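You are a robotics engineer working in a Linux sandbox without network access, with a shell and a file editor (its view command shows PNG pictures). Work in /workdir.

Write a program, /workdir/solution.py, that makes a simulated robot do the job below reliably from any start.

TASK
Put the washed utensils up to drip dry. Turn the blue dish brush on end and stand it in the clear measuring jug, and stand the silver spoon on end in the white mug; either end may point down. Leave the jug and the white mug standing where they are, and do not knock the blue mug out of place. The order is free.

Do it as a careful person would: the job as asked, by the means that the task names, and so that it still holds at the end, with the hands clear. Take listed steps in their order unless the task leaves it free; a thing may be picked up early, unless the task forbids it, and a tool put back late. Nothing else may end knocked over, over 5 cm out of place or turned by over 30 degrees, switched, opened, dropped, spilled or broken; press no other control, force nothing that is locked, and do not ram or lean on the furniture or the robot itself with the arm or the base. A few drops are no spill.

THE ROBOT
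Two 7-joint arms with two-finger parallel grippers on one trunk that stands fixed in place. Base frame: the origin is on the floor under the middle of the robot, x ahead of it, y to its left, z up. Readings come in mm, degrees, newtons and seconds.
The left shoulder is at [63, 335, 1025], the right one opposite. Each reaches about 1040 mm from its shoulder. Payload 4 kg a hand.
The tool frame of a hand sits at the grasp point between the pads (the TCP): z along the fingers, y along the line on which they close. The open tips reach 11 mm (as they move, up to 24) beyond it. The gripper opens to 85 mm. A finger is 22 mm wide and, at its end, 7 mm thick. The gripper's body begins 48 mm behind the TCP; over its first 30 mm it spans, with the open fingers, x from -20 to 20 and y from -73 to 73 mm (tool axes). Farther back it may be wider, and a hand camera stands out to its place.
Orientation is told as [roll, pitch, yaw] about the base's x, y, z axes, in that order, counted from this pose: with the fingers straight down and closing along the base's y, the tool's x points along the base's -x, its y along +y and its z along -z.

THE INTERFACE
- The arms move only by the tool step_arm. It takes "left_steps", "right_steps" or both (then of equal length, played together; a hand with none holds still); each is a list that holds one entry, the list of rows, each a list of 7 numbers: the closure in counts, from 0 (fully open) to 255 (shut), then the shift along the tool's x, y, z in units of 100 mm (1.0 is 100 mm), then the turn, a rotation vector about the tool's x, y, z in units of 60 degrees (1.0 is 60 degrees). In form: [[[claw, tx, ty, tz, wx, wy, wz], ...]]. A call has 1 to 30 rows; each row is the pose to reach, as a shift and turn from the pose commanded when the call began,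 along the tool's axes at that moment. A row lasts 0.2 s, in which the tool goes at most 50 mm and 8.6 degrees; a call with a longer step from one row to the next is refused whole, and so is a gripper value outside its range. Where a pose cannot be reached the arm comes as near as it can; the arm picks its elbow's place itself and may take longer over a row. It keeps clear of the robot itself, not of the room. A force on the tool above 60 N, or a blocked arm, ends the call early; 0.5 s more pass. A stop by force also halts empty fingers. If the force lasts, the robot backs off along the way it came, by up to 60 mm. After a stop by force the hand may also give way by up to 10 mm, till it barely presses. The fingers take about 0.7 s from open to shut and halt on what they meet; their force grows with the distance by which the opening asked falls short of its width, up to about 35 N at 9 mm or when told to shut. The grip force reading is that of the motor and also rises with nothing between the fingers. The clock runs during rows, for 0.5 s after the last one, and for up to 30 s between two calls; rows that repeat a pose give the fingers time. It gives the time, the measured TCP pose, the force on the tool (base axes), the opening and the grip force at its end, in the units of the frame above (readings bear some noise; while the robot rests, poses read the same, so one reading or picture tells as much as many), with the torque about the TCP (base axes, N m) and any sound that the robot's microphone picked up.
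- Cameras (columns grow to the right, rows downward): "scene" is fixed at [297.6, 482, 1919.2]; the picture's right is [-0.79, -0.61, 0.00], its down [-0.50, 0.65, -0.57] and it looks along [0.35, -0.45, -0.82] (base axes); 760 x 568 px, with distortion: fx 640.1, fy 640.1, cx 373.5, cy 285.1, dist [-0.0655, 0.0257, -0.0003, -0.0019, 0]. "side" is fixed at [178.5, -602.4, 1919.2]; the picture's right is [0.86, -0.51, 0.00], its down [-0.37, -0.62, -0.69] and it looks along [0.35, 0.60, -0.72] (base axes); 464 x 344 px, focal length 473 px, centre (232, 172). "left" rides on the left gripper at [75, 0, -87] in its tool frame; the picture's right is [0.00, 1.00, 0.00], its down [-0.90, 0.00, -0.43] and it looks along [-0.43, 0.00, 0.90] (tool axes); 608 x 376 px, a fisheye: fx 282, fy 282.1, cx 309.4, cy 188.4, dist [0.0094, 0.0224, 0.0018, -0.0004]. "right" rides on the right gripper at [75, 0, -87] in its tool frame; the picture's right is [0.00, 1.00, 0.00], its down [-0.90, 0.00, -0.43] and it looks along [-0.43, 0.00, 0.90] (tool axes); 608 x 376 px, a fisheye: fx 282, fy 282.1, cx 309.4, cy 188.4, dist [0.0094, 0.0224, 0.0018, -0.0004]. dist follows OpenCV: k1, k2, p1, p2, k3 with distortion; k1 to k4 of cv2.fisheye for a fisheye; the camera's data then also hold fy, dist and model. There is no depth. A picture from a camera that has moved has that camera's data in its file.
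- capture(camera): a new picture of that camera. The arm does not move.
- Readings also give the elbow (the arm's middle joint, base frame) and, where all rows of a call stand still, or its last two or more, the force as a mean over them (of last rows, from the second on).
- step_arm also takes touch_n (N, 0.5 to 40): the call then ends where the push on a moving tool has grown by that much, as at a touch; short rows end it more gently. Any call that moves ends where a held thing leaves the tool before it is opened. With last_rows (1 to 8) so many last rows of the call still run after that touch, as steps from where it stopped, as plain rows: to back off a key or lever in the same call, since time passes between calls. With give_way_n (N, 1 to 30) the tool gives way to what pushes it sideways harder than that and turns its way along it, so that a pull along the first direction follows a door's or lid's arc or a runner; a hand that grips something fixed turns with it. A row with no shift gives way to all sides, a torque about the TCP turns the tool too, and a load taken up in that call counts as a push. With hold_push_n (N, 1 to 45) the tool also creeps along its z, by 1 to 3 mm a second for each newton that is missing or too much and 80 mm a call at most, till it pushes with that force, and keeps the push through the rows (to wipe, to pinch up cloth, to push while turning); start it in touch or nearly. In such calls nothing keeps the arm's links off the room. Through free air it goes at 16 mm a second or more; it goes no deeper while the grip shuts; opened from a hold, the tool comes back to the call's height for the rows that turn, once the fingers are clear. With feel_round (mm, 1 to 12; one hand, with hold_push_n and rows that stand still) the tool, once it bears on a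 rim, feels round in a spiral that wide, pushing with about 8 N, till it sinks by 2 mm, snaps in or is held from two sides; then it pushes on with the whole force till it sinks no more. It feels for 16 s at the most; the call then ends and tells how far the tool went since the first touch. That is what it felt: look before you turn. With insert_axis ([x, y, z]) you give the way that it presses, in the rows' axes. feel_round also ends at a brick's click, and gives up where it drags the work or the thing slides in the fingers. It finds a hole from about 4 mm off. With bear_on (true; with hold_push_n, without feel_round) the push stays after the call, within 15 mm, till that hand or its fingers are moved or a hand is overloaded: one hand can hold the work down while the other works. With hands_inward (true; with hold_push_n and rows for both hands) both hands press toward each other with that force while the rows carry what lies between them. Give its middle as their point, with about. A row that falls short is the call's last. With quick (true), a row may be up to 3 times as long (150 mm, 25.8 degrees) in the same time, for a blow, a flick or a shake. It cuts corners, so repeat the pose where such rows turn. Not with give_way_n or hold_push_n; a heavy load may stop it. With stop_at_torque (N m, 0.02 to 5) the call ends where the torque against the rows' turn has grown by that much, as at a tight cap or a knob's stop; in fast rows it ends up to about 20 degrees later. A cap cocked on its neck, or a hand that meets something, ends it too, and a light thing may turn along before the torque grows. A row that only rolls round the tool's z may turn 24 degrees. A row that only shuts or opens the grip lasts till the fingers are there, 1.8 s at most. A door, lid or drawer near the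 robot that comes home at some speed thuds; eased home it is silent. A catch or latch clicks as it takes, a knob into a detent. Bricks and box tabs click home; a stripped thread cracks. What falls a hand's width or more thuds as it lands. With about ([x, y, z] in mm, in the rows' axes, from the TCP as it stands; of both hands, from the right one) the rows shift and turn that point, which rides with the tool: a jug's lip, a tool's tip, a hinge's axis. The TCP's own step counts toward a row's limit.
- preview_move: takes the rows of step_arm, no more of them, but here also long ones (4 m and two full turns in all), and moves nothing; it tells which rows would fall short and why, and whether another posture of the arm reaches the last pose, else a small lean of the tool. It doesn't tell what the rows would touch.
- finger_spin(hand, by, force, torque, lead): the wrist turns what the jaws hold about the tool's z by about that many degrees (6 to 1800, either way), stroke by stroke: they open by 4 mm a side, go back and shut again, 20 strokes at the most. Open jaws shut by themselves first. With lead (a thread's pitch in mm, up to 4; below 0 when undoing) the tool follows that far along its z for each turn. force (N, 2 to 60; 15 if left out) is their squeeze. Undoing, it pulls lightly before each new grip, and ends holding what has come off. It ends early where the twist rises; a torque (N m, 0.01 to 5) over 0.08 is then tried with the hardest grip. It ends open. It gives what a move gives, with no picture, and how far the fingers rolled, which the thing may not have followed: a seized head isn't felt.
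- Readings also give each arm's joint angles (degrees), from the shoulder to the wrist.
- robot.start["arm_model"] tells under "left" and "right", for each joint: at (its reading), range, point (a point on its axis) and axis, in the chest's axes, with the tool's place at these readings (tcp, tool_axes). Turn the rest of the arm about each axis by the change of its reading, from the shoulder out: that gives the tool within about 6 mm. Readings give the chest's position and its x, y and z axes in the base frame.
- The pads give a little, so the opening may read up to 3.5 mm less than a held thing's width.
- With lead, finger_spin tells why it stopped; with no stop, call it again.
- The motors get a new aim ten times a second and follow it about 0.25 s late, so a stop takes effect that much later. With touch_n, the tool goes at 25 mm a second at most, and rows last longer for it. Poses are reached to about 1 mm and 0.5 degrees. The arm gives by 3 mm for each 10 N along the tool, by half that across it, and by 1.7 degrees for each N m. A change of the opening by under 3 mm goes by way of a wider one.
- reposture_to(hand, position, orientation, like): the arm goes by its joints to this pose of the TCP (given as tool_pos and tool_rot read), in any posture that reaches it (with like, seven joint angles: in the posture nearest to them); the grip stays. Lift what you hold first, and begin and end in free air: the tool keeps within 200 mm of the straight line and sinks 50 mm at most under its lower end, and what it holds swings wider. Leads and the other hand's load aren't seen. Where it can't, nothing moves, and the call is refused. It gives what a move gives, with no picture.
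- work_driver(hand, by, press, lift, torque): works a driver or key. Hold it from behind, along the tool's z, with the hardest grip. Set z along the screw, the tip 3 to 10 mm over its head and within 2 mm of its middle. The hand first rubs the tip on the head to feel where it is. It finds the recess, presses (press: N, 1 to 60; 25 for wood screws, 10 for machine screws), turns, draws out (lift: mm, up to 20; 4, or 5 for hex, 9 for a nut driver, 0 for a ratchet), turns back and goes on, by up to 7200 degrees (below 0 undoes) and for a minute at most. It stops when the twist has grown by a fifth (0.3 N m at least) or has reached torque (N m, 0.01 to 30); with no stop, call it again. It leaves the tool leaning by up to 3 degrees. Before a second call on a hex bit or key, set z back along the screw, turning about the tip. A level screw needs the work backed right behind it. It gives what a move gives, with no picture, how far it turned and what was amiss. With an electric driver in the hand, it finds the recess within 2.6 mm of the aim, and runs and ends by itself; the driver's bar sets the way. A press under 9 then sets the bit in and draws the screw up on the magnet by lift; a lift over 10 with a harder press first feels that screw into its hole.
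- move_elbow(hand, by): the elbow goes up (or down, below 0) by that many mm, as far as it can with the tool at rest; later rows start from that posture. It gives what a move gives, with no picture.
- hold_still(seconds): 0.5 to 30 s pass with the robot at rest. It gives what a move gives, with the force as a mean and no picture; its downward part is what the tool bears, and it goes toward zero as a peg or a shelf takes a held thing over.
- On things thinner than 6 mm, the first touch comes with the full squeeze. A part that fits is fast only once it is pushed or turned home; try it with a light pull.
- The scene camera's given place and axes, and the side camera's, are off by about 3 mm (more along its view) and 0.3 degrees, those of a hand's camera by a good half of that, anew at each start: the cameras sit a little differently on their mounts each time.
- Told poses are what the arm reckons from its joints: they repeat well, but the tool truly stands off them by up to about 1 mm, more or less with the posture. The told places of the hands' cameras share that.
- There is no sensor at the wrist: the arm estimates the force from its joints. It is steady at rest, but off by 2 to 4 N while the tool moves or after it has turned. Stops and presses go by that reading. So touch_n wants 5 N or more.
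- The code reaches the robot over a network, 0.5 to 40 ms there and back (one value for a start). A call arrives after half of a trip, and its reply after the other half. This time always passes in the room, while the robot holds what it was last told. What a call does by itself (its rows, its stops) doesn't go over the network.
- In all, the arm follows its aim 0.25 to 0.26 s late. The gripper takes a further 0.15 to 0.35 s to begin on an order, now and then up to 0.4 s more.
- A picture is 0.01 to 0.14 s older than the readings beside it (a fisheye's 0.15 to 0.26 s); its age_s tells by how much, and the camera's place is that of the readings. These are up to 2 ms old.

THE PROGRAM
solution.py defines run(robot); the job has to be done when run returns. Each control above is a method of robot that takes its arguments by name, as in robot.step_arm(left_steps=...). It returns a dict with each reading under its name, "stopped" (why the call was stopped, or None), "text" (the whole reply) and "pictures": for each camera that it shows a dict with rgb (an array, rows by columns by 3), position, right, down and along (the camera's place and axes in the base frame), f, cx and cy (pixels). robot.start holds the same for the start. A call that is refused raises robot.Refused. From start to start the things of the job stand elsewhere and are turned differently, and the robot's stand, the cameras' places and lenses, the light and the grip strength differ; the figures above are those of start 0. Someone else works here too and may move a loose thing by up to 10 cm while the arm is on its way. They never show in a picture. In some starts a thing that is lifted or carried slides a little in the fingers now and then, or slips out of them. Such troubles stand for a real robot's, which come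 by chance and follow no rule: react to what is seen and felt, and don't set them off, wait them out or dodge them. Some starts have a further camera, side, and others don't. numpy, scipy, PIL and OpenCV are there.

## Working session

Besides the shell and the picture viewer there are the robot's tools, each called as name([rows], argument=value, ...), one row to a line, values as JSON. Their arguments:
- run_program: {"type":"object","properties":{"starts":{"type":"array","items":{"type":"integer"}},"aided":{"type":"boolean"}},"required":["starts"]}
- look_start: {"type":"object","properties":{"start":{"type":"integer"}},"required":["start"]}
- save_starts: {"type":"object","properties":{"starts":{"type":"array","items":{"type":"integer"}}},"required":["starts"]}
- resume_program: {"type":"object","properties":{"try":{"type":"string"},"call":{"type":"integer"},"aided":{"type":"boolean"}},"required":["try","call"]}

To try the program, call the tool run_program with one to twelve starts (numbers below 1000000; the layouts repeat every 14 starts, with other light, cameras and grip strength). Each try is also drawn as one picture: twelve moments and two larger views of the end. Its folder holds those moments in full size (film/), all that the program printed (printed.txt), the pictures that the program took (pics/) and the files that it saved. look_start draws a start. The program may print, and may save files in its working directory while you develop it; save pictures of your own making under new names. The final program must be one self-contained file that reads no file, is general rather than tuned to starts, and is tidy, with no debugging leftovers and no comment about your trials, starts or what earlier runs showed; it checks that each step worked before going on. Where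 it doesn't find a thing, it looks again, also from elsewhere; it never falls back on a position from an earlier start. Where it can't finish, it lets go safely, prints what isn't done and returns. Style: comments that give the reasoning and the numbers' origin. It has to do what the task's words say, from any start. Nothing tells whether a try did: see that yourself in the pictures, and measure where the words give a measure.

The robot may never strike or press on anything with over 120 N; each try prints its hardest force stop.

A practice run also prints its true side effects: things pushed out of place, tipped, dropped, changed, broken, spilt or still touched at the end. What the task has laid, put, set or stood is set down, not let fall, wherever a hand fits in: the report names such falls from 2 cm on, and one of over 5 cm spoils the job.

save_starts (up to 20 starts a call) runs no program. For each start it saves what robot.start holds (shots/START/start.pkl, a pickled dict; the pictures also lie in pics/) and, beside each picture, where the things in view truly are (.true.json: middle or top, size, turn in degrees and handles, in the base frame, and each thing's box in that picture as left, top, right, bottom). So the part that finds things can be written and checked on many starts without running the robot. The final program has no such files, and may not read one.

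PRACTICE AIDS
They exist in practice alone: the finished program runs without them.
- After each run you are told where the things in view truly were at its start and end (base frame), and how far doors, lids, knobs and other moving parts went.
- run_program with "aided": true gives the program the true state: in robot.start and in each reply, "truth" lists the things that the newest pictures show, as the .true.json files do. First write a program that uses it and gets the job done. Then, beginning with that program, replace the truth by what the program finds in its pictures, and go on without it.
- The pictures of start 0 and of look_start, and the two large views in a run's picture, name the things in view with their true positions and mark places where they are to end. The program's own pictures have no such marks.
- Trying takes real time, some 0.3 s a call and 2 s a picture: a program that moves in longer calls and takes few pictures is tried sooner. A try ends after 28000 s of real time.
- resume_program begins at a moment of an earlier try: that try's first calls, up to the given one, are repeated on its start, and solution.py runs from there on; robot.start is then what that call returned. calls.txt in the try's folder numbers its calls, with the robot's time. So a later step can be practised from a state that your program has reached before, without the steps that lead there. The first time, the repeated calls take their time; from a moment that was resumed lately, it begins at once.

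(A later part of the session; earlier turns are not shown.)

```bash
cd /workdir && ls && cat mk.sh && cat src/00_head.py src/05_things.py src/20_arm.py
```

```text
base.py
dev_aided.py
dev_prof.py
mk.sh
mont.py
pics
rep.sh
runs
shots
solution.py
src
start0
t1.py
t2.py
t3.py
t4.py
v
cat src/00_head.py src/05_things.py src/20_arm.py src/30_room.py src/40_plan.py dev_aided.py > solution.py
"""Stand the dish brush in the measuring jug and the spoon in the white mug.

Lengths are in mm and angles in radians, in the base frame, unless a name or comment says otherwise.
"""
from dataclasses import dataclass

import cv2
import numpy as np
from scipy import ndimage
from scipy.optimize import minimize
from scipy.spatial import ConvexHull
from scipy.spatial.transform import Rotation, Slerp

UP = np.array([0.0, 0.0, 1.0])


class Setback(Exception):
    """A step did not work out; the caller looks again and has another go."""


# ---------------------------------------------------------------- geometry

def norm(v):
    return np.linalg.norm(v, axis=-1)


def unit(v):
    v = np.asarray(v, float)
    return v / (norm(v)[..., None] + 1e-12)


def turn(rotvec):
    """Rotation matrices for rotation vectors of any leading shape."""
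    rotvec = np.asarray(rotvec, float)
    return Rotation.from_rotvec(rotvec.reshape(-1, 3)).as_matrix().reshape(rotvec.shape + (3,))


def turn_vector(matrix):
    return Rotation.from_matrix(matrix.reshape(-1, 3, 3)).as_rotvec().reshape(matrix.shape[:-1])


def rotate(matrix, v):
    return (matrix @ np.asarray(v, float)[..., None])[..., 0]


def transposed(matrix):
    return np.swapaxes(matrix, -1, -2)


def heading(angle):
    """Level unit vectors at these angles from the base's x."""
    return np.stack([np.cos(angle), np.sin(angle), np.zeros_like(angle, float)], -1)


def bearing(v):
    return np.arctan2(v[..., 1], v[..., 0])


def ease(s, begin=0.0, end=1.0):
    """Goes smoothly from 0 to 1 while s goes from begin to end."""
    s = np.clip((s - begin) / (end - begin), 0, 1)
    return s * s * (3 - 2 * s)


# ---------------------------------------------------------------- the things (shapes measured on close pictures)

@dataclass(frozen=True, eq=False)
class Vessel:
    name: str
    foot_radius: float
    rim_radius: float
    height: float
    floor: float            # height of the inside bottom
    handle_out: float       # the handle's upright part: its distance from the axis
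    handle_top: float


@dataclass(frozen=True, eq=False)
class Utensil:
    """Its own frame lies on the counter under its middle, x toward the head and z up."""
    name: str
    vessel: Vessel
    spine: np.ndarray       # rows of x, z and half width along it
    balls: np.ndarray       # rows of x, z and radius that cover it
    grips: tuple            # each: x of the grip, the end that goes down (1: head), a cost
    tilts: tuple            # degrees by which the fingers may point toward the lower end
    fingertip_height: float
    offset: float           # of the lower end from the vessel's axis
    lean: float             # from the bottom to just short of the vessel's rim

    def height(self, x):
        return np.interp(x, self.spine[:, 0], self.spine[:, 1])

    def half_width(self, x):
        return np.interp(x, self.spine[:, 0], self.spine[:, 2])

    @property
    def half_length(self):
        return self.spine[-1, 0]


JUG = Vessel("measuring jug", 48, 60, 145, 7, 82, 140)
WHITE_MUG = Vessel("white mug", 38, 39, 95, 10, 64, 85)
BLUE_MUG = Vessel("blue mug", 38, 39, 95, 10, 64, 85)

BRUSH = Utensil(
    "dish brush", JUG,
    spine=np.array([[-124, 6, 3], [-116, 6, 10], [-65, 13, 11], [-20, 23, 10], [20, 30, 8.5], [60, 33, 9],
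                    [79, 33, 11], [88, 32, 18], [100, 32, 21], [112, 32, 18], [122, 31, 4]], float),
    balls=np.array([[-113, 7, 12], [-65, 13, 12], [-20, 23, 12], [20, 30, 11], [60, 33, 11], [100, 19, 26]], float),
    grips=((-70, 1, 0.0), (-92, 1, 1.0), (55, -1, 1.5)), tilts=(20, 10, 30, 0, -10, -20), fingertip_height=3.0,
    offset=4.0, lean=np.radians(19))

# The handle lies flat at its end, so it is taken where it has risen to 8 mm; that is still
# 125 mm from the bowl's tip, and the mug is 85 mm deep.
SPOON = Utensil(
    "spoon", WHITE_MUG,
    spine=np.array([[-94, 2, 4], [-85, 2, 5], [-65, 3, 5], [-40, 6, 4.5], [0, 14, 3.5], [28, 17, 3], [34, 16, 7],
                    [46, 14, 16], [62, 14, 19.5], [80, 14, 15], [94, 14, 3]], float),
    balls=np.array([[-88, 2, 6], [-50, 5, 6], [-10, 12, 6], [25, 17, 6], [60, 12, 19], [84, 13, 10]], float),
    grips=((-32, 1, 0.0),), tilts=(12, 22, 2, 30), fingertip_height=0.7,
    offset=8.0, lean=np.radians(22))


# ---------------------------------------------------------------- arms

TOOL_AT_ZERO = np.diag([-1.0, 1.0, -1.0])       # the tool's axes where roll, pitch and yaw read 0
FULL_OPENING = 85.0
TIP_REACH = 24.0                                # the most that the fingertips stand beyond the TCP
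FINGER_HALF_WIDTH = 11.0
CAMERA_PLACE = np.array([75.0, 0.0, -87.0])     # the hand's camera, in the tool frame
CAMERA_AXES = np.array([[0, 1, 0], [-0.902, 0, -0.431], [-0.431, 0, 0.902]])

# Balls (x, y, z, radius in the tool frame) that cover the hand, measured on pictures of it.
HAND_BALLS = np.array([
    [0, 24, 8, 14], [0, -24, 8, 14],                                    # fingertips, half open
    [0, 34, -24, 20], [0, -34, -24, 20], [0, 48, -64, 25], [0, -48, -64, 25],      # their links
    [0, 0, -78, 35], [0, 0, -120, 44], [0, 0, -170, 44], [0, 0, -220, 44],         # body
    [0, 0, -265, 44], [0, 0, -309, 50],                                 # wrist
    [80, 0, -99, 27], [58, 24, -150, 28], [58, -24, -150, 28], [-40, 0, -102, 28],  # camera, boxes
], float)
TIP_BALLS = 2
LINK_RADIUS = 52.0
LINK_STATIONS = np.linspace(0, 1, 6)[:, None]
BALL_RADII = np.concatenate([HAND_BALLS[:, 3], np.full(2 * len(LINK_STATIONS), LINK_RADIUS)])


class Arm:
    """One arm: its kinematics (for whole batches of postures) and its moves."""

    def __init__(self, link, name):
        self.link, self.name = link, name
        start = link.robot.start
        model = start["arm_model"][name]
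        chest, origin = np.array(start["chest axes"]).T, np.array(start["chest position"])
        self.zero = np.radians(model["at"])
        self.low, self.high = np.radians(model["range"]).T
        self.points = np.array(model["point"]) @ chest.T + origin
        self.axes = unit(model["axis"]) @ chest.T
        self.crosses = np.cross(np.eye(3), self.axes[:, None])
        self.tcp = chest @ model["tcp"] + origin
        self.tool = Rotation.from_matrix(chest @ np.array(model["tool_axes"]).T).as_matrix()
        self.shoulder = self.points[1]
        self.claw = 0

    def read(self, what):
        return np.array(self.link.latest[f"{self.name}_{what}"], float)

    @property
    def joints(self):
        return np.radians(self.read("joint angles"))

    @property
    def pose(self):
        rot = Rotation.from_euler("xyz", self.read("tool_rot"), degrees=True).as_matrix()
        return self.read("tool_pos"), rot @ TOOL_AT_ZERO

    @property
    def opening(self):
        return float(self.read("gripper_width"))

    def forward(self, q):
        """The TCP, the tool's axes, and each joint's point and axis."""
        change = q - self.zero
        rot, shift, points, axes = np.eye(3), np.zeros(change.shape[:-1] + (3,)), [], []
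        for i, cross in enumerate(self.crosses):
            points.append(rot @ self.points[i] + shift)
            angle = change[..., i, None, None]
            rot = rot @ (np.eye(3) + np.sin(angle) * cross + (1 - np.cos(angle)) * (cross @ cross))
            axes.append(rot @ self.axes[i])
            shift = points[-1] - rot @ self.points[i]
        return rot @ self.tcp + shift, rot @ self.tool, np.stack(points, -2), np.stack(axes, -2)

    def balls(self, q):
        """The centres that go with BALL_RADII."""
        place, rot, points, _ = self.forward(q)
        shoulder, elbow, wrist = (points[..., i, None, :] for i in (1, 3, 5))
        return np.concatenate([place[..., None, :] + HAND_BALLS[:, :3] @ transposed(rot),
                               wrist + (elbow - wrist) * LINK_STATIONS,
                               elbow + (shoulder - elbow) * LINK_STATIONS], -2)

    def strain(self, q):
        """Near 0 with the joints mid-range; 1 for each joint at its end."""
        return (((2 * q - self.low - self.high) / (self.high - self.low)) ** 8).sum(-1)

    def step(self, q, place, rot, relax=0.0):
        """One least-squares step toward a pose, and the miss before it (a radian counts 300 mm).

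        With relax, the arm's spare freedom raises the elbow and leaves the joints' ends.
        """
        now, now_rot, points, axes = self.forward(q)
        miss = np.concatenate([(place - now) / 300, turn_vector(rot @ transposed(now_rot))], -1)
        size = norm(miss)
        miss *= np.minimum(1, 0.4 / (size + 1e-9))[..., None]
        columns = np.concatenate([np.cross(axes, now[..., None, :] - points) / 300, axes], -1)
        wish = np.zeros_like(q)
        if relax:
            wish -= 1.5 * relax * ((2 * q - self.low - self.high) / (self.high - self.low)) ** 5
            lever = points[..., 3:4, :] - points[..., :3, :]
            wish[..., :3] += relax * np.cross(axes[..., :3, :], lever)[..., 2] / 420
        jacobian = transposed(columns)
        rest = miss - rotate(jacobian, wish)
        change = wish + (columns @ np.linalg.solve(jacobian @ columns + 1e-3 * np.eye(6), rest[..., None]))[..., 0]
        return np.clip(q + change, self.low + 0.02, self.high - 0.02), 300 * size

    def solve(self, place, rot):
        """Elbow-up postures for a batch of poses, and by how much each misses."""
        q = np.tile(np.radians([0.0, 25, 0, 75, 0, 60, 0]), (len(place), 1))
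        home = self.forward(q[0])[0]
        q[:, 0] = (bearing(place - self.shoulder) - bearing(home - self.shoulder)) * self.axes[0, 2]
        _, guess, _, axes = self.forward(q)
        roll = turn_vector(rot @ transposed(guess))
        q[:, 6] = np.clip((roll * axes[:, 6]).sum(-1), self.low[6] + 0.3, self.high[6] - 0.3)
        for k in range(45):
            q, miss = self.step(q, place, rot, relax=0.15 if k < 36 else 0.0)
        return q, miss

    def track(self, q, places, rots):
        """The postures along tool paths (steps first), and each path's worst miss.

        The controller follows rows by the least change of its joints, so doing the same here
        tells where the elbow and the wrist will be.
        """
        q = np.broadcast_to(q, places.shape[1:-1] + (7,))
        postures, worst = [], 0.0
        for place, rot in zip(places, rots):
            for _ in range(3):
                q, miss = self.step(q, place, rot)
            postures.append(q)
            worst = np.maximum(worst, miss)
        return np.array(postures), worst

    def _rows(self, places, rots, **options):
        here, rot = self.pose
        shifts, turns = (places - here) @ rot / 100, np.degrees(turn_vector(rot.T @ rots)) / 60
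        rows = [[self.claw, *shift.tolist(), *w.tolist()] for shift, w in zip(shifts, turns)]
        return self.link.call("step_arm", **{f"{self.name}_steps": [rows]}, **options)

    def follow(self, places, rots, pace=1.0, **options):
        """Go from here along a path; pace 1 is just under a row's limit. Tells why it stopped, if it did."""
        here, rot = self.pose
        places, rots = np.concatenate([[here], places]), np.concatenate([[rot], rots])
        angles = np.degrees(norm(turn_vector(transposed(rots[:-1]) @ rots[1:])))
        effort = np.maximum(norm(np.diff(places, axis=0)) / 44, angles / 7.5) + 1e-6
        done = np.concatenate([[0], np.cumsum(effort)])
        marks = np.linspace(0, done[-1], int(np.ceil(done[-1] / pace)) + 1)[1:]
        places = np.stack([np.interp(marks, done, column) for column in places.T], -1)
        rots = Slerp(done, Rotation.from_matrix(rots))(marks).as_matrix()
        # Rows are turns from the call's first pose, so one call must stay under half a turn.
        for part in np.array_split(np.arange(len(marks)), int(np.ceil(len(marks) / min(30, 21 / pace)))):
            stopped = self._rows(places[part], rots[part], **options)["stopped"]
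            if stopped:
                return stopped
            if norm(self.pose[0] - places[part[-1]]) > 12:
                return "the arm fell short"
        return None

    def shift(self, by, pace=0.5, **options):
        here, rot = self.pose
        return self.follow([here + by], [rot], pace, **options)

    def set_opening(self, width):
        self.claw = int(round(255 * (1 - width / FULL_OPENING)))
        self.link.call("step_arm", **{f"{self.name}_steps": [[[self.claw, 0, 0, 0, 0, 0, 0]] * 2]})


class Link:
    """The robot, its arms and its newest readings."""

    def __init__(self, robot):
        self.robot, self.latest = robot, robot.start
        self.arms = [Arm(self, "left"), Arm(self, "right")]
        self.fixed_cameras = [name for name in ("scene", "side") if name in robot.start["pictures"]]

    def call(self, control, **arguments):
        self.latest = getattr(self.robot, control)(**arguments)
        return self.latest

    def other(self, arm):
        return self.arms[1 - self.arms.index(arm)]
```

```bash
cd /workdir && cat src/30_room.py src/40_plan.py
```

```text
# ---------------------------------------------------------------- room and free moves

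class Room:
    """What the arms must keep clear of: the counter, upright cylinders on it, a fence, each other."""

    def __init__(self, link, top):
        self.link, self.top = link, top
        self.posts = {}                     # name: rows of x, y, radius, height over the counter
        self.fence = np.zeros((0, 3))       # outward normal and offset of each side
        self.edges = np.zeros((0, 3))       # the same for the counter's bare part
        self.unseen_height = 0.0            # kept free over the whole counter while it is unexplored

    def gaps(self, centres, radii, skip=()):
        """Each ball's distance from the posts and the fence."""
        gap = np.full(centres.shape[:-1], 500.0)
        for name, posts in self.posts.items():
            for x, y, radius, height in posts if name not in skip else ():
                out = np.hypot(centres[..., 0] - x, centres[..., 1] - y) - radius
                over = centres[..., 2] - self.top - height
                gap = np.minimum(gap, np.where((out > 0) & (over > 0), np.hypot(out, over), np.maximum(out, over)))
        if len(self.fence):
            gap = np.minimum(gap, -(centres[..., :2] @ self.fence[:, :2].T + self.fence[:, 2]).max(-1))
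        return gap - radii

    def beyond_counter(self, points):
        """How far points lie outside the part of the counter that a falling thing would stay on."""
        if not len(self.edges):
            return np.zeros(points.shape[:-1])
        return np.maximum(0, 50 + (points[..., :2] @ self.edges[:, :2].T + self.edges[:, 2]).max(-1))

    def arm_gap(self, arm, q, skip=(), tips_down=False, tips_in=None, alone=False):
        """The least clearance of an arm in each posture.

        The fingertips may reach the counter with tips_down, and come near the vessel named by tips_in.
        """
        centres = arm.balls(q)
        gaps = self.gaps(centres, BALL_RADII, skip)
        if tips_in:
            gaps[..., :TIP_BALLS] = self.gaps(centres[..., :TIP_BALLS, :], BALL_RADII[:TIP_BALLS], skip + (tips_in,))
        over = centres[..., 2] - self.top - BALL_RADII
        over[..., :len(HAND_BALLS)] -= self.unseen_height
        if tips_down:
            over[..., :TIP_BALLS] = np.inf
        gap = np.minimum(gaps, over).min(-1)
        if alone:
            return gap
        # The controller keeps a berth of its own between the arms: 50 mm more stays out of it.
        other = self.link.other(arm)
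        for centre, radius in zip(other.balls(other.joints), BALL_RADII):
            gap = np.minimum(gap, (norm(centres - centre) - BALL_RADII).min(-1) - radius - 50)
        return gap


ROUTE_GAP = 22.0        # covers the corners that the lagging arm cuts and the error of what was seen
WORK_GAP = 6.0          # the same for slow, straight moves
REACH_MISS = 3.0


@dataclass
class Route:
    places: np.ndarray
    rots: np.ndarray
    end: np.ndarray         # the posture that the arm really arrives in
    cost: float


def plan_route(room, arm, start, goal, load=None, skip=(), alone=False):
    """The cheapest clear Route between two postures, straight in the joints or by way of others, or None.

    load holds the balls (x, y, z, radius in the tool frame) of what the hand carries.
    """
    ends = np.array([start, goal])
    places, rots = arm.forward(ends)[:2]
    # Lifting is tried with the tool drawn toward the shoulder too, since the arm reaches less far up there.
    lifts = [height * UP + inward * unit((arm.shoulder - places) * [1, 1, 0])
             for height, inward in ((0, 0), (60, 0), (120, 30), (200, 80))]
    raised = np.tile(ends, (len(lifts), 1, 1))
    for _ in range(12):
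        raised = arm.step(raised, places + np.array(lifts), rots)[0]
    ways = [(u, v) for u in raised[:, 0] for v in raised[:3, 1]]
    for swerve in np.random.default_rng(0).normal(0, 0.25, (24, 7)):
        u, v = raised[len(ways) % 3 + 1, 0], raised[len(ways) % 2, 1]
        middle = np.clip((u + v) / 2 + swerve - [0, 0.15, 0, 0, 0, 0, 0], arm.low + 0.1, arm.high - 0.1)
        ways += [(u, middle), (middle, v)]
    corners = np.array([(start, u, v, goal) for u, v in ways])
    lengths = np.cumsum(norm(np.diff(corners, axis=1, prepend=corners[:, :1])) + 1e-6, 1)
    paths = np.array([[np.interp(np.linspace(0, 1, 49)[1:] * length[-1], length, joint) for joint in way.T]
                      for way, length in zip(corners, lengths)]).transpose(2, 0, 1)
    places, rots = arm.forward(paths)[:2]
    postures, miss = arm.track(start, places, rots)
    postures = np.concatenate([np.broadcast_to(start, postures[:1].shape), postures])
    all_places, all_rots = arm.forward(postures)[:2]
    gaps = room.arm_gap(arm, postures, skip, alone=alone)
    cost = 0.5 * lengths[:, -1] + arm.strain(postures).max(0) + arm.strain(postures[-1])
    if load is not None:
        centres = all_places[:, :, None] + load[:, :3] @ transposed(all_rots)
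        over = centres[..., 2] - room.top - load[:, 3]
        gaps = np.minimum(gaps, np.minimum(room.gaps(centres, load[:, 3], skip), over).min(-1))
        # Should it slip, it had better fall from low down, and onto the counter.
        cost += room.beyond_counter(centres.mean(-2)).max(0) / 15 + over.mean(-1).max(0) / 100
    # A tight place at either end may be left or entered, as long as the way there is no tighter.
    needed = np.minimum(gaps[0] + norm(all_places - all_places[0]) / 8,
                        np.maximum(gaps[-1], WORK_GAP) + norm(all_places - all_places[-1]) / 8)
    cost += np.maximum(0, 50 - gaps).mean(0) / 10
    cost[(miss > REACH_MISS) | (gaps < np.minimum(ROUTE_GAP, needed - 2)).any(0)] = np.inf
    best = np.argmin(cost)
    return Route(places[:, best], rots[:, best], postures[-1, best], cost[best]) if np.isfinite(cost[best]) else None


def camera_poses(eyes, target, upward):
    """Tool poses from which the hand's camera looks at a point, the picture's top toward upward."""
    along = unit(target - eyes)
    right = unit(np.cross(along, upward))
    rots = np.stack([right, np.cross(along, right), along], -1) @ CAMERA_AXES
    rots = Rotation.from_matrix(rots).as_matrix()
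    return eyes - rots @ CAMERA_PLACE, rots


def plan_view(room, arm, target, distance, turned=0.0, alone=True):
    """Postures from which an arm's camera sees a point well, the best first, each with its cost.

    The best eye is steep over the point and on the shoulder's side of it, swung round by turned.
    """
    outward = bearing(target - arm.shoulder)
    swing, tilt, stretch, roll = (v.ravel() for v in np.meshgrid(
        np.radians(np.arange(-90, 91, 30)), np.radians([12, 25, 38, 52]), [1, 1.25, 1.6, 2.1], np.radians([-30, 0, 30])))
    rays = heading(outward + swing) * np.sin(tilt)[:, None] - np.cos(tilt)[:, None] * UP
    eyes = target - rays * distance * stretch[:, None]
    q, miss = arm.solve(*camera_poses(eyes, target, heading(outward + swing / 2 + roll) + 0.5 * UP))
    gap = room.arm_gap(arm, q, alone=alone)
    cost = (4 * (stretch - 1) + 2 * np.abs(tilt - 0.35) + 0.8 * np.abs(swing - turned) + 0.4 * np.abs(roll)
            + 3 * arm.strain(q) + np.maximum(0, 60 - gap) / 20)
    cost[(miss > 1) | (gap < ROUTE_GAP + 5)] = np.inf
    return [(cost[i], arm, q[i]) for i in np.argsort(cost)[:6] if np.isfinite(cost[i])]


# ---------------------------------------------------------------- planning a pick and a stand

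GRIP_OPENING = 42.0     # 10 mm to spare on each side of the brush's handle
POISE = 55.0            # the hand waits this far over its grip for a last look
HOVER = 28.0            # the lower end waits this far over the rim
LIFT = 35.0


@dataclass
class Hold:
    """How a utensil lies in the tool frame. The arrays may have leading axes, for many candidates."""
    origin: np.ndarray
    axes: np.ndarray
    grip: np.ndarray        # x of the grip on the utensil
    end: np.ndarray

    def pick(self, index):
        return Hold(self.origin[index], self.axes[index], self.grip[index], self.end[index])

    def point(self, x, z):
        return self.origin + self.axes[..., 0] * np.asarray(x)[..., None] + self.axes[..., 2] * np.asarray(z)[..., None]

    def balls(self, utensil):
        return np.stack([self.point(x, z) for x, z, _ in utensil.balls], -2)

    def tip(self, utensil):
        """The middle of the lower end, and the direction to it from the grip."""
        x, z, radius = np.moveaxis(utensil.balls[np.where(self.end > 0, -1, 0)], -1, 0)
        tip = self.point(x + self.end * radius, z)
        return tip, unit(tip - self.point(self.grip, utensil.height(self.grip)))


def grip_poses(utensil, lying, top, grip, end, tilt, side):
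    """Tool poses that take a lying utensil across its handle, and the holds they give.

    side is 1 with the hand's camera toward the end that will go down, else -1.
    """
    ahead = heading(lying[2])
    axes = np.stack([ahead, np.cross(UP, ahead), UP], -1)
    origin = np.array([lying[0], lying[1], top])
    cos, sin = np.cos(tilt)[:, None], np.sin(tilt)[:, None]
    forward = end[:, None] * ahead
    z = sin * forward - cos * UP
    x = side[:, None] * (cos * forward + sin * UP)
    rots = np.stack([x, np.cross(z, x), z], -1)
    height = utensil.height(grip)[:, None]
    # The fingers' lowest corner ends just over the counter, but the handle stays within the pads.
    tcp_height = np.maximum(utensil.fingertip_height + TIP_REACH * cos + FINGER_HALF_WIDTH * np.abs(sin), height)
    places = origin + grip[:, None] * ahead + height * UP - z * (tcp_height - height) / cos
    return places, rots, Hold(rotate(transposed(rots), origin - places), transposed(rots) @ axes, grip, end)


def hover_poses(utensil, hold, azimuth, rim_middle):
    """Tool poses with the utensil upright over the rim and the fingers pointing along azimuth."""
    tip, down = hold.tip(utensil)
    ahead = unit(UP - down * down[..., 2:])         # the tool's z, square to the utensil
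    away = heading(azimuth)
    rots = (np.stack([away, np.cross(-UP, away), np.broadcast_to(-UP, away.shape)], -1)
            @ np.stack([ahead, np.cross(down, ahead), down], -2))
    # The lower end stands a little to the hand's side, so that the utensil can lean well the other way.
    return rim_middle + HOVER * UP - utensil.offset * away - rotate(rots, tip), rots


def lean_path(utensil, hold, place, rot):
    """Tip a standing utensil away from the hand, its lower end staying where it is."""
    foot = np.take_along_axis(hold.balls(utensil), np.where(hold.end > 0, -1, 0)[:, None, None], 1)[:, 0]
    hinge = unit(np.cross(UP, rot[..., 2]))
    rots = turn(hinge * utensil.lean * np.linspace(0, 1, 4)[1:, None, None]) @ rot
    return place + rotate(rot, foot) - rotate(rots, foot), rots


def back_off_path(place, rot):
    """Draw the open fingers off the utensil, then rise."""
    return np.stack([place - 35 * rot[..., 2], place - 70 * rot[..., 2] + 25 * UP]), np.stack([rot, rot])


def stand_cost(room, arm, utensil, hold, q):
    """What it costs to go down from hovering postures, lean and back off; infinite where it can't be done."""
    vessel = utensil.vessel
    place, rot = arm.forward(q)[:2]
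    down = place - np.linspace(0, HOVER + vessel.height - vessel.floor, 6)[:, None, None] * UP, np.stack([rot] * 6)
    lean = lean_path(utensil, hold, down[0][-1], rot)
    back = back_off_path(lean[0][-1], lean[1][-1])
    postures, miss = arm.track(q, *(np.concatenate(parts) for parts in zip(down, lean, back)))
    gaps = room.arm_gap(arm, postures, skip=(utensil.name,), tips_in=vessel.name, alone=True).min(0)
    # A nearly straight elbow leaves nothing in hand for corrections.
    cost = 3 * arm.strain(postures).max(0) + np.maximum(0, 30 - gaps) / 8
    return np.where((miss < REACH_MISS) & (gaps > WORK_GAP), cost, np.inf)


def hover_choices(room, arm, utensil, vessel_at, holds, starts):
    """For a batch of holds and postures: the hovering posture from each side, and its cost."""
    outward = bearing(vessel_at[:2] - arm.shoulder[:2])
    azimuths = outward + np.radians(np.arange(-120, 121, 10))
    index = np.repeat(np.arange(len(starts)), len(azimuths))
    rim_middle = np.array([*vessel_at[:2], room.top + utensil.vessel.height])
    q, miss = arm.solve(*hover_poses(utensil, holds.pick(index), np.tile(azimuths, len(starts)), rim_middle))
    cost = stand_cost(room, arm, utensil, holds.pick(index), q) + 0.5 * norm(q - starts[index])
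    cost[miss > 1] = np.inf
    return q.reshape(len(starts), -1, 7), cost.reshape(len(starts), -1)


def plan_carry(room, arm, utensil, vessel_at, hold, start, alone=False):
    """A Route to a hover from which the held utensil can be stood, or None. hold is a batch of one."""
    (goals,), (costs,) = hover_choices(room, arm, utensil, vessel_at, hold, start[None])
    load = np.column_stack([hold.balls(utensil)[0], utensil.balls[:, 2]])
    routes = []
    for i in np.argsort(costs)[:6]:
        if np.isinf(costs[i]) or len(routes) == 2:
            break
        route = plan_route(room, arm, start, goals[i], load, skip=(utensil.name,), alone=alone)
        if route:
            route.cost += stand_cost(room, arm, utensil, hold, route.end[None])[0]
            routes += [route] if np.isfinite(route.cost) else []
    return min(routes, key=lambda route: route.cost, default=None)


def plan_picks(room, utensil, lying, vessel_at):
    """Ways to take the utensil from which it can also be stood, the best first: cost, arm, grip, posture."""
    grips = np.array([(grip, end, np.radians(tilt), side, cost + 0.3 * rank)
                      for grip, end, cost in utensil.grips
                      for rank, tilt in enumerate(utensil.tilts) for side in (1, -1)])
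    places, rots, holds = grip_poses(utensil, lying, room.top, *grips[:, :4].T)
    found = []
    for arm in room.link.arms:
        poised, miss = arm.solve(places + POISE * UP, rots)
        way = places + np.array([POISE, LIFT, 15, -4, LIFT])[:, None, None] * UP
        postures, track_miss = arm.track(poised, way, np.stack([rots] * len(way)))
        gaps = room.arm_gap(arm, postures, skip=(utensil.name,), tips_down=True, alone=True).min(0)
        good = np.flatnonzero((np.maximum(miss, track_miss) < REACH_MISS) & (gaps > WORK_GAP))
        if len(good):
            costs = hover_choices(room, arm, utensil, vessel_at, holds.pick(good), postures[-1, good])[1].min(1)
            costs += (grips[:, 4] + np.maximum(0, 30 - gaps) / 8 + 3 * arm.strain(postures).max(0))[good]
            found += [(cost, arm, grips[i, :4], poised[i], holds.pick([i]), postures[-1, i])
                      for cost, i in zip(costs, good) if np.isfinite(cost)]
    return sorted(found, key=lambda way: way[0])
```

```bash
cd /workdir && cat dev_aided.py base.py mont.py t3.py rep.sh
```

```text
import pickle
def run(robot):
    link=Link(robot); room=Room(link,910); out=[]; truth={}; busy=[None]; prev=[0]
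    def upd(r):
        for t in r.get('truth',[]):
            n=t['name']
            if n=='mug':
                k=[m for m in ('white mug','blue mug') if m in truth]
                if len(k)<2:
                    ms=[x for x in r['truth'] if x['name']=='mug']; sp=[x for x in r['truth'] if x['name']=='spoon'][0]
                    ms.sort(key=lambda m:norm(np.array(m['centre'])-sp['centre'])); truth['white mug'],truth['blue mug']=ms[0],ms[-1]; continue
                n=min(k,key=lambda m:norm(np.array(truth[m]['centre'])-t['centre']))
            if n in truth and n in('dish brush','spoon','white mug','blue mug','measuring jug','kettle') and n!=busy[0] and norm(np.array(t['centre'])-truth[n]['centre'])>6: print('MOVED',n,truth[n]['centre'],t['centre'],link.latest['time'],out[-1]['tag'] if out else '')
            truth[n]=t
        for v,o in ((JUG,15),(WHITE_MUG,19),(BLUE_MUG,19)):
            t=truth[v.name]; h=heading(np.radians(t['yaw'])); c=np.array(t['centre'])-o*h; t['axis_at']=c
            room.posts[v.name]=[(*c[:2],v.rim_radius,v.height),(*(c+h*v.handle_out)[:2],18,v.handle_top)]
        if 'kettle' in truth:
            t=truth['kettle']; c=np.array(t['centre'])-28*heading(np.radians(t['yaw'])); room.posts['kettle']=[(*c[:2],125,245)]
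    upd(robot.start)
    def snap(tag,cams):
        link.call('hold_still',seconds=.5); pics={}
        for c in cams:
            r=robot.capture(camera=c); upd(r); pics[c]=r['pictures'][c]
        out.append(dict(tag=tag,pics=pics,truth={k:dict(v) for k,v in truth.items()},latest={k:v for k,v in link.latest.items() if k not in('pictures','truth')}))
    def travel(arm,q):
        r=plan_route(room,arm,arm.joints,q)
        if r is None: return False
        st=arm.follow(r.places,r.rots)
        if st or np.abs(r.end-arm.joints).max()>.2: print('travel',st,np.degrees(r.end).round(),np.degrees(arm.joints).round())
        return True
    aim=np.mean([truth[n]['centre'] for n in ('dish brush','blue mug','measuring jug')],0); aim[2]=910
    def park(arm):
        eye=arm.shoulder+[330,np.sign(arm.shoulder[1])*50,400]
        p,R=camera_poses(eye[None],eye+(aim-eye)*[.45,.45,1],np.array([1.,0,.5])); q,m=arm.solve(p,R)
        if norm(arm.pose[0]-p[0])>30 and not travel(arm,q[0]): print('no park',arm.name,m)
    def peek(target,dist,arms=None,turned=0):
        for c,arm,q in sorted([w for a in arms or link.arms for w in plan_view(room,a,np.array(target,float),dist,turned,arms is None)],key=lambda w:w[0]):
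            if arms is None: park(link.other(arm))
            if travel(arm,q): return arm
        print('no peek')
    def pose_of(u):
        t=truth[u.name]; return np.array([*t['centre'][:2],np.radians(t['yaw'])])
    def inhand(arm,u,tag):
        t=truth[u.name]; p,R=arm.pose; c=(np.array(t['centre'])-p)@R
        if tag=='grip' or norm(c-prev[0])>3.5: print('  ',tag,'t',link.latest['time'],'w',arm.opening,'c',c.round(),'h',((np.array(t['handles'][0])-p)@R).round(),'tilt',t['tilt'])
        prev[0]=c
    allc=['left','right']+link.fixed_cameras
    room.unseen_height=255
    for a in link.arms: park(a)
    snap('park',['left','right'])
    for a in link.arms:
        for tn in (-.8,.8):
            if peek(aim,470,[a],tn): snap('survey',[a.name])
        park(a)
    room.unseen_height=0
    try:
      for u in (BRUSH,SPOON):
        a=peek([*truth[u.vessel.name]['axis_at'][:2],910+u.vessel.height/2],300); snap('close '+u.vessel.name,[a.name])
        for attempt in range(4):
            a=peek([*pose_of(u)[:2],910],280); snap('close '+u.name,[a.name])
            if truth[u.name]['centre'][2]<905 or truth[u.name]['tilt']>30: print('lost',truth[u.name]); break
            lying=pose_of(u); ways=plan_picks(room,u,lying,truth[u.vessel.name]['axis_at'])
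            print(u.name,[(round(float(c),1),a.name[0],int(o[0]),round(np.degrees(o[2])),int(o[3])) for c,a,o,q,h,ql in ways[:1]])
            for c,arm,o,q,h,ql in ways:
                if plan_carry(room,arm,u,truth[u.vessel.name]['axis_at'],h,ql,True) is None: continue
                park(link.other(arm))
                if travel(arm,q): break
            else: print('no way'); break
            snap('poise '+u.name,[arm.name,'scene'])
            if norm(pose_of(u)[:2]-lying[:2])>8: print('moved'); continue
            busy[0]=u.name; P,R,hold=grip_poses(u,lying,910,*o[:,None])
            arm.set_opening(GRIP_OPENING); arm.follow(P+12*UP,R,.4)
            st=arm.shift(-(P[0,2]-910+12-14)*UP,.06,touch_n=5); z=arm.pose[0][2]
            low=(TIP_REACH-2)*np.cos(o[2])+11*abs(np.sin(o[2])); print('touch top',z-low) if abs(z-low-910)>1 else 0
            arm.shift((P[0,2]-910-low)*UP); arm.set_opening(0); snap('grip '+u.name,[arm.name]); inhand(arm,u,'grip')
            st=arm.shift(LIFT*UP,.3); st and print('lift',st); snap('lift '+u.name,[arm.name]); inhand(arm,u,'lift')
            if arm.opening<3: arm.set_opening(85); arm.shift(60*UP); continue
            va=truth[u.vessel.name]['axis_at']; p,R=arm.pose
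            route=plan_carry(room,arm,u,va,hold,arm.joints)
            if route is None: print('no carry'); return
            rim=np.array([*va[:2],910+u.vessel.height])
            st=arm.follow(route.places,route.rots,.7); st and print('carry',st[:200])
            snap('hover0 '+u.name,[arm.name]); inhand(arm,u,'hover0')
            if st or arm.opening<3: arm.set_opening(85); arm.shift(30*UP); continue
            peek(rim,330,[link.other(arm)])
            snap('hover '+u.name,allc); inhand(arm,u,'hover')
            v2=truth[u.vessel.name]['axis_at']
            if norm(v2-va)>4: print('vessel moved'); arm.shift((v2-va)*[1,1,0])
            d=HOVER+u.vessel.height-u.vessel.floor; z0=arm.pose[0][2]
            st=arm.shift(-(d+15)*UP,.12,touch_n=5); print('down %.1f'%(z0-arm.pose[0][2]-d),bool(st))
            snap('down '+u.name,[link.other(arm).name]); inhand(arm,u,'down')
            p,R=arm.pose; P,Rs=lean_path(u,hold,p[None]+2*UP,R[None]); st=arm.follow(P[:,0],Rs[:,0],.4); st and print('lean',st)
            snap('lean '+u.name,[link.other(arm).name]); inhand(arm,u,'lean')
            arm.set_opening(GRIP_OPENING); st=arm.follow(*back_off_path(*arm.pose),.4); st and print('back',st); arm.set_opening(85)
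            room.posts[u.name]=[(*v2[:2],u.vessel.rim_radius+45,2*u.half_length)]
            park(arm); snap('end '+u.name,allc); print(truth[u.name]['centre'],truth[u.name]['tilt']); park(link.other(arm)); break
    finally:
        pickle.dump(out,open('data.pkl','wb'))
import numpy as np, cv2, pickle, time
from scipy.spatial.transform import Rotation as Rot
R0=np.diag([-1.,1.,-1.])
def rot_from_rpy(r): return Rot.from_euler('xyz',r,degrees=True).as_matrix()@R0
def rpy_from_rot(R): return Rot.from_matrix(R@R0.T).as_euler('xyz',degrees=True)
def unit(v): v=np.asarray(v,float); return v/np.linalg.norm(v)
def frame(z,x):
    z=unit(z); x=np.asarray(x,float); x=unit(x-z*(x@z)); return np.column_stack([x,np.cross(z,x),z])
class Cam:
    def __init__(s,p):
        s.rgb=p.get('rgb'); s.pos=np.array(p['position'],float); s.R=np.array([p['right'],p['down'],p['along']],float)
        s.f=np.array([p['f'],p.get('fy',p['f'])]); s.c=np.array([p['cx'],p['cy']]); s.model=p.get('model'); s.k=np.array(p.get('dist',np.zeros(5)),float)
    def project(s,P):
        q=(np.asarray(P,float)-s.pos)@s.R.T; x,y,z=q[...,0],q[...,1],q[...,2]; k=s.k
        if s.model=='fisheye':
            r=np.hypot(x,y)+1e-9; t=np.arctan2(r,z); t2=t*t
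            g=t*(1+t2*(k[0]+t2*(k[1]+t2*(k[2]+t2*k[3]))))/r
            uv=np.stack([x*g,y*g],-1); bad=t>1.25
        else:
            zz=np.maximum(z,1e-6); x=x/zz;y=y/zz; r2=x*x+y*y; g=1+r2*(k[0]+r2*(k[1]+r2*k[4]))
            uv=np.stack([x*g+2*k[2]*x*y+k[3]*(r2+2*x*x),y*g+k[2]*(r2+2*y*y)+2*k[3]*x*y],-1); bad=r2>1.5
        uv=uv*s.f+s.c; uv[bad]=-1e4; return uv
    def ortho(s,x0,x1,y0,y1,z,res,img=None):
        X,Y=np.meshgrid(np.arange(x0,x1,res),np.arange(y1,y0,-res))
        uv=s.project(np.stack([X,Y,np.full(X.shape,z)],-1)).astype(np.float32)
        return cv2.remap(s.rgb if img is None else img,uv[...,0],uv[...,1],cv2.INTER_LINEAR)
class H:
    def __init__(s,robot,hand):
        s.r=robot; s.h=hand; s.last=robot.start
        s.p=np.array(robot.start[hand+'_tool_pos']); s.R=rot_from_rpy(robot.start[hand+'_tool_rot']); s.claw=0
    def go(s,p,R=None,step=45,**kw):
        R=s.R if R is None else R; p=np.array(p,float)
        d=s.R.T@(p-s.p); w=Rot.from_matrix(s.R.T@R).as_rotvec(degrees=True)
        n=int(max(1,np.ceil(np.linalg.norm(d)/step),np.ceil(np.linalg.norm(w)/8)))
        rows=[[s.claw,*(d*i/n/100),*(w*i/n/60)] for i in range(1,n+1)]
        r=s.r.step_arm(**{s.h+'_steps':[[[float(v) for v in x] for x in rows]]},**kw)
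        s.last=r; s.p=p; s.R=R
        if r['stopped']: s.sync()
        return r
    def sync(s):
        s.p=np.array(s.last[s.h+'_tool_pos']); s.R=rot_from_rpy(s.last[s.h+'_tool_rot'])
CAM_AT=np.array([75.,0,-87]); CAM_R=np.array([[0,1,0],[-.902,0,-.431],[-.431,0,.902]])
def skew(a): return np.array([[0,-a[2],a[1]],[a[2],0,-a[0]],[-a[1],a[0],0]])
class Kin:
    def __init__(s,start,hand):
        m=start['arm_model'][hand]; C=np.array(start['chest axes']).T; c=np.array(start['chest position'])
        s.at=np.radians(m['at']); s.lo,s.hi=np.radians(m['range']).T
        s.pt=np.array(m['point'])@C.T+c; s.ax=np.array([unit(a) for a in m['axis']])@C.T
        s.tcp=C@m['tcp']+c; s.R=C@np.array(m['tool_axes']).T
        s.K=np.array([skew(a) for a in s.ax]); s.K2=s.K@s.K
    def fk(s,q):
        d=np.atleast_2d(q)-s.at; n=len(d); R=np.tile(np.eye(3),(n,1,1)); t=np.zeros((n,3)); P=np.empty((n,7,3)); A=np.empty((n,7,3))
        for i in range(7):
            P[:,i]=R@s.pt[i]+t; A[:,i]=R@s.ax[i]
            R=R@(np.eye(3)+np.sin(d[:,i,None,None])*s.K[i]+(1-np.cos(d[:,i,None,None]))*s.K2[i])
            t=P[:,i]-R@s.pt[i]
        return R@s.tcp+t,R@s.R,P,A
    def ik(s,p,R,q,it=60,bias=0.1):
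        q=np.array(np.atleast_2d(q)); mid=(s.lo+s.hi)/2; half=(s.hi-s.lo)/2
        for k in range(it):
            t,Rt,P,A=s.fk(q)
            e=np.concatenate([(p-t)/300,Rot.from_matrix(R@Rt.transpose(0,2,1)).as_rotvec()],1)
            e*=np.minimum(1,.4/(np.linalg.norm(e,axis=1,keepdims=True)+1e-9))
            J=np.concatenate([np.cross(A,t[:,None]-P)/300,A],2).transpose(0,2,1)
            Ji=J.transpose(0,2,1)@np.linalg.inv(J@J.transpose(0,2,1)+2e-3*np.eye(6))
            g=-((q-mid)/half)**5*1.5
            g[:,:3]+=np.cross(A[:,:3],P[:,3:4]-P[:,:3])[...,2]/420
            g*=bias if k<it-8 else 0
            q+=g+(Ji@(e-(J@g[...,None])[...,0])[...,None])[...,0]
            q=np.clip(q,s.lo+.03,s.hi-.03)
        t,Rt,P,A=s.fk(q)
        err=np.linalg.norm(p-t,axis=1)+300*Rot.from_matrix(R@Rt.transpose(0,2,1)).magnitude()
        return q,err
def cam_pose(eye,at,up):
    a=unit(np.array(at,float)-eye); up=np.array(up,float); dn=-unit(up-a*(up@a)); Rc=np.array([np.cross(dn,a),dn,a])
    U,_,V=np.linalg.svd(Rc.T@CAM_R); R=U@V
    return np.array(eye,float)-R@CAM_AT,R
def repost(robot,h,K,p,R,seed=None):
    q0=np.radians(h.last[h.h+'_joint angles']); rng=np.random.default_rng(0)
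    seeds=np.vstack([q0,q0+rng.normal(0,1,(30,7))*[.5,.3,.5,.3,1,.5,2]]); seeds=np.clip(seeds,K.lo,K.hi)
    q,err=K.ik(np.array(p,float),R,seeds,80)
    c=err*10+np.abs(q-q0).sum(1)*.3-K.fk(q)[2][:,3,2]/50+3*(np.abs((q-(K.lo+K.hi)/2)/((K.hi-K.lo)/2))**6).sum(1); i=np.argmin(c)
    try:
        n=int(np.ceil(np.abs(q[i]-q0)[:6].max()/.7))
        for k in range(1,n):
            qk=q0+(q[i]-q0)*k/n; t,Rt,_,_=K.fk(qk)
            r=robot.reposture_to(hand=h.h,position=t[0].tolist(),orientation=rpy_from_rot(Rt[0]).tolist(),like=np.degrees(qk).tolist()); h.last=r; h.sync()
        r=robot.reposture_to(hand=h.h,position=[float(v) for v in p],orientation=[float(v) for v in rpy_from_rot(R)],like=[float(v) for v in np.degrees(q[i])])
    except robot.Refused as e:
        print('refused',e,np.round(p),np.degrees(q[i]).round(),err[i]); return None
    h.last=r; h.p=np.array(p,float); h.R=R
    qq=r[h.h+'_joint angles']
    print(h.h,'t',r['time'],'want',np.degrees(q[i]).round(),'err %.1f'%err[i],'got',np.round(qq),'dp',(np.array(r[h.h+'_tool_pos'])-p).round(1),'fk',(K.fk(np.radians(qq))[0][0]-r[h.h+'_tool_pos']).round(1),r['stopped'])
    return r
import sys, cv2, numpy as np
def montage(ims, cols, out, scale=1.0):
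    ims=[cv2.resize(i,None,fx=scale,fy=scale,interpolation=cv2.INTER_AREA if scale<1 else cv2.INTER_CUBIC) for i in ims]
    h=max(i.shape[0] for i in ims); w=max(i.shape[1] for i in ims)
    rows=(len(ims)+cols-1)//cols
    M=np.zeros((rows*h,cols*w,3),np.uint8)
    for k,i in enumerate(ims):
        if i.ndim==2: i=cv2.cvtColor(i,cv2.COLOR_GRAY2BGR)
        M[k//cols*h:k//cols*h+i.shape[0],k%cols*w:k%cols*w+i.shape[1]]=i
    cv2.imwrite(out,M)
if __name__=='__main__':
    out=sys.argv[1]; cols=int(sys.argv[2]); sc=float(sys.argv[3])
    montage([cv2.imread(f) for f in sys.argv[4:]],cols,out,sc)
import pickle,time,json,glob
exec(open('solution.py').read())
for i in range(14):
    class Rb: start=pickle.load(open(f'shots/{i}/start.pkl','rb'))
    link=Link(Rb); room=Room(link,910); T=json.load(open(f'shots/{i}/pics/000_scene.true.json'))['things']
    truth={t['name']:t for t in T}; ms=sorted([x for x in T if x['name']=='mug'],key=lambda m:norm(np.array(m['centre'])-truth['spoon']['centre'])); truth['white mug'],truth['blue mug']=ms
    for v,o in ((JUG,15),(WHITE_MUG,19),(BLUE_MUG,19)):
        t=truth[v.name]; h=heading(np.radians(t['yaw'])); c=np.array(t['centre'])-o*h; t['axis_at']=c
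        room.posts[v.name]=[(*c[:2],v.rim_radius,v.height),(*(c+h*v.handle_out)[:2],18,v.handle_top)]
    room.posts['kettle']=[(352,590,125,245)] if i==9 else [(890,220,125,245)]
    for u in (BRUSH,SPOON):
        t0=time.time(); t=truth[u.name]; ways=plan_picks(room,u,np.array([*t['centre'][:2],np.radians(t['yaw'])]),truth[u.vessel.name]['axis_at'])
        print(i,u.name[:5],'%.1fs'%(time.time()-t0),len(ways),*[f'{c:.1f}{a.name[0]}e{int(o[1])}t{np.degrees(o[2]):.0f}s{int(o[3])}/{getattr(plan_carry(room,a,u,truth[u.vessel.name]["axis_at"],h,ql,True),"cost",99):.1f}' for c,a,o,q,h,ql in ways[:5]],'%.1fs'%(time.time()-t0))
for d in runs/$1_start*; do echo "== $d"; cat $d/printed.txt | cut -c1-${2:-220}; done
```

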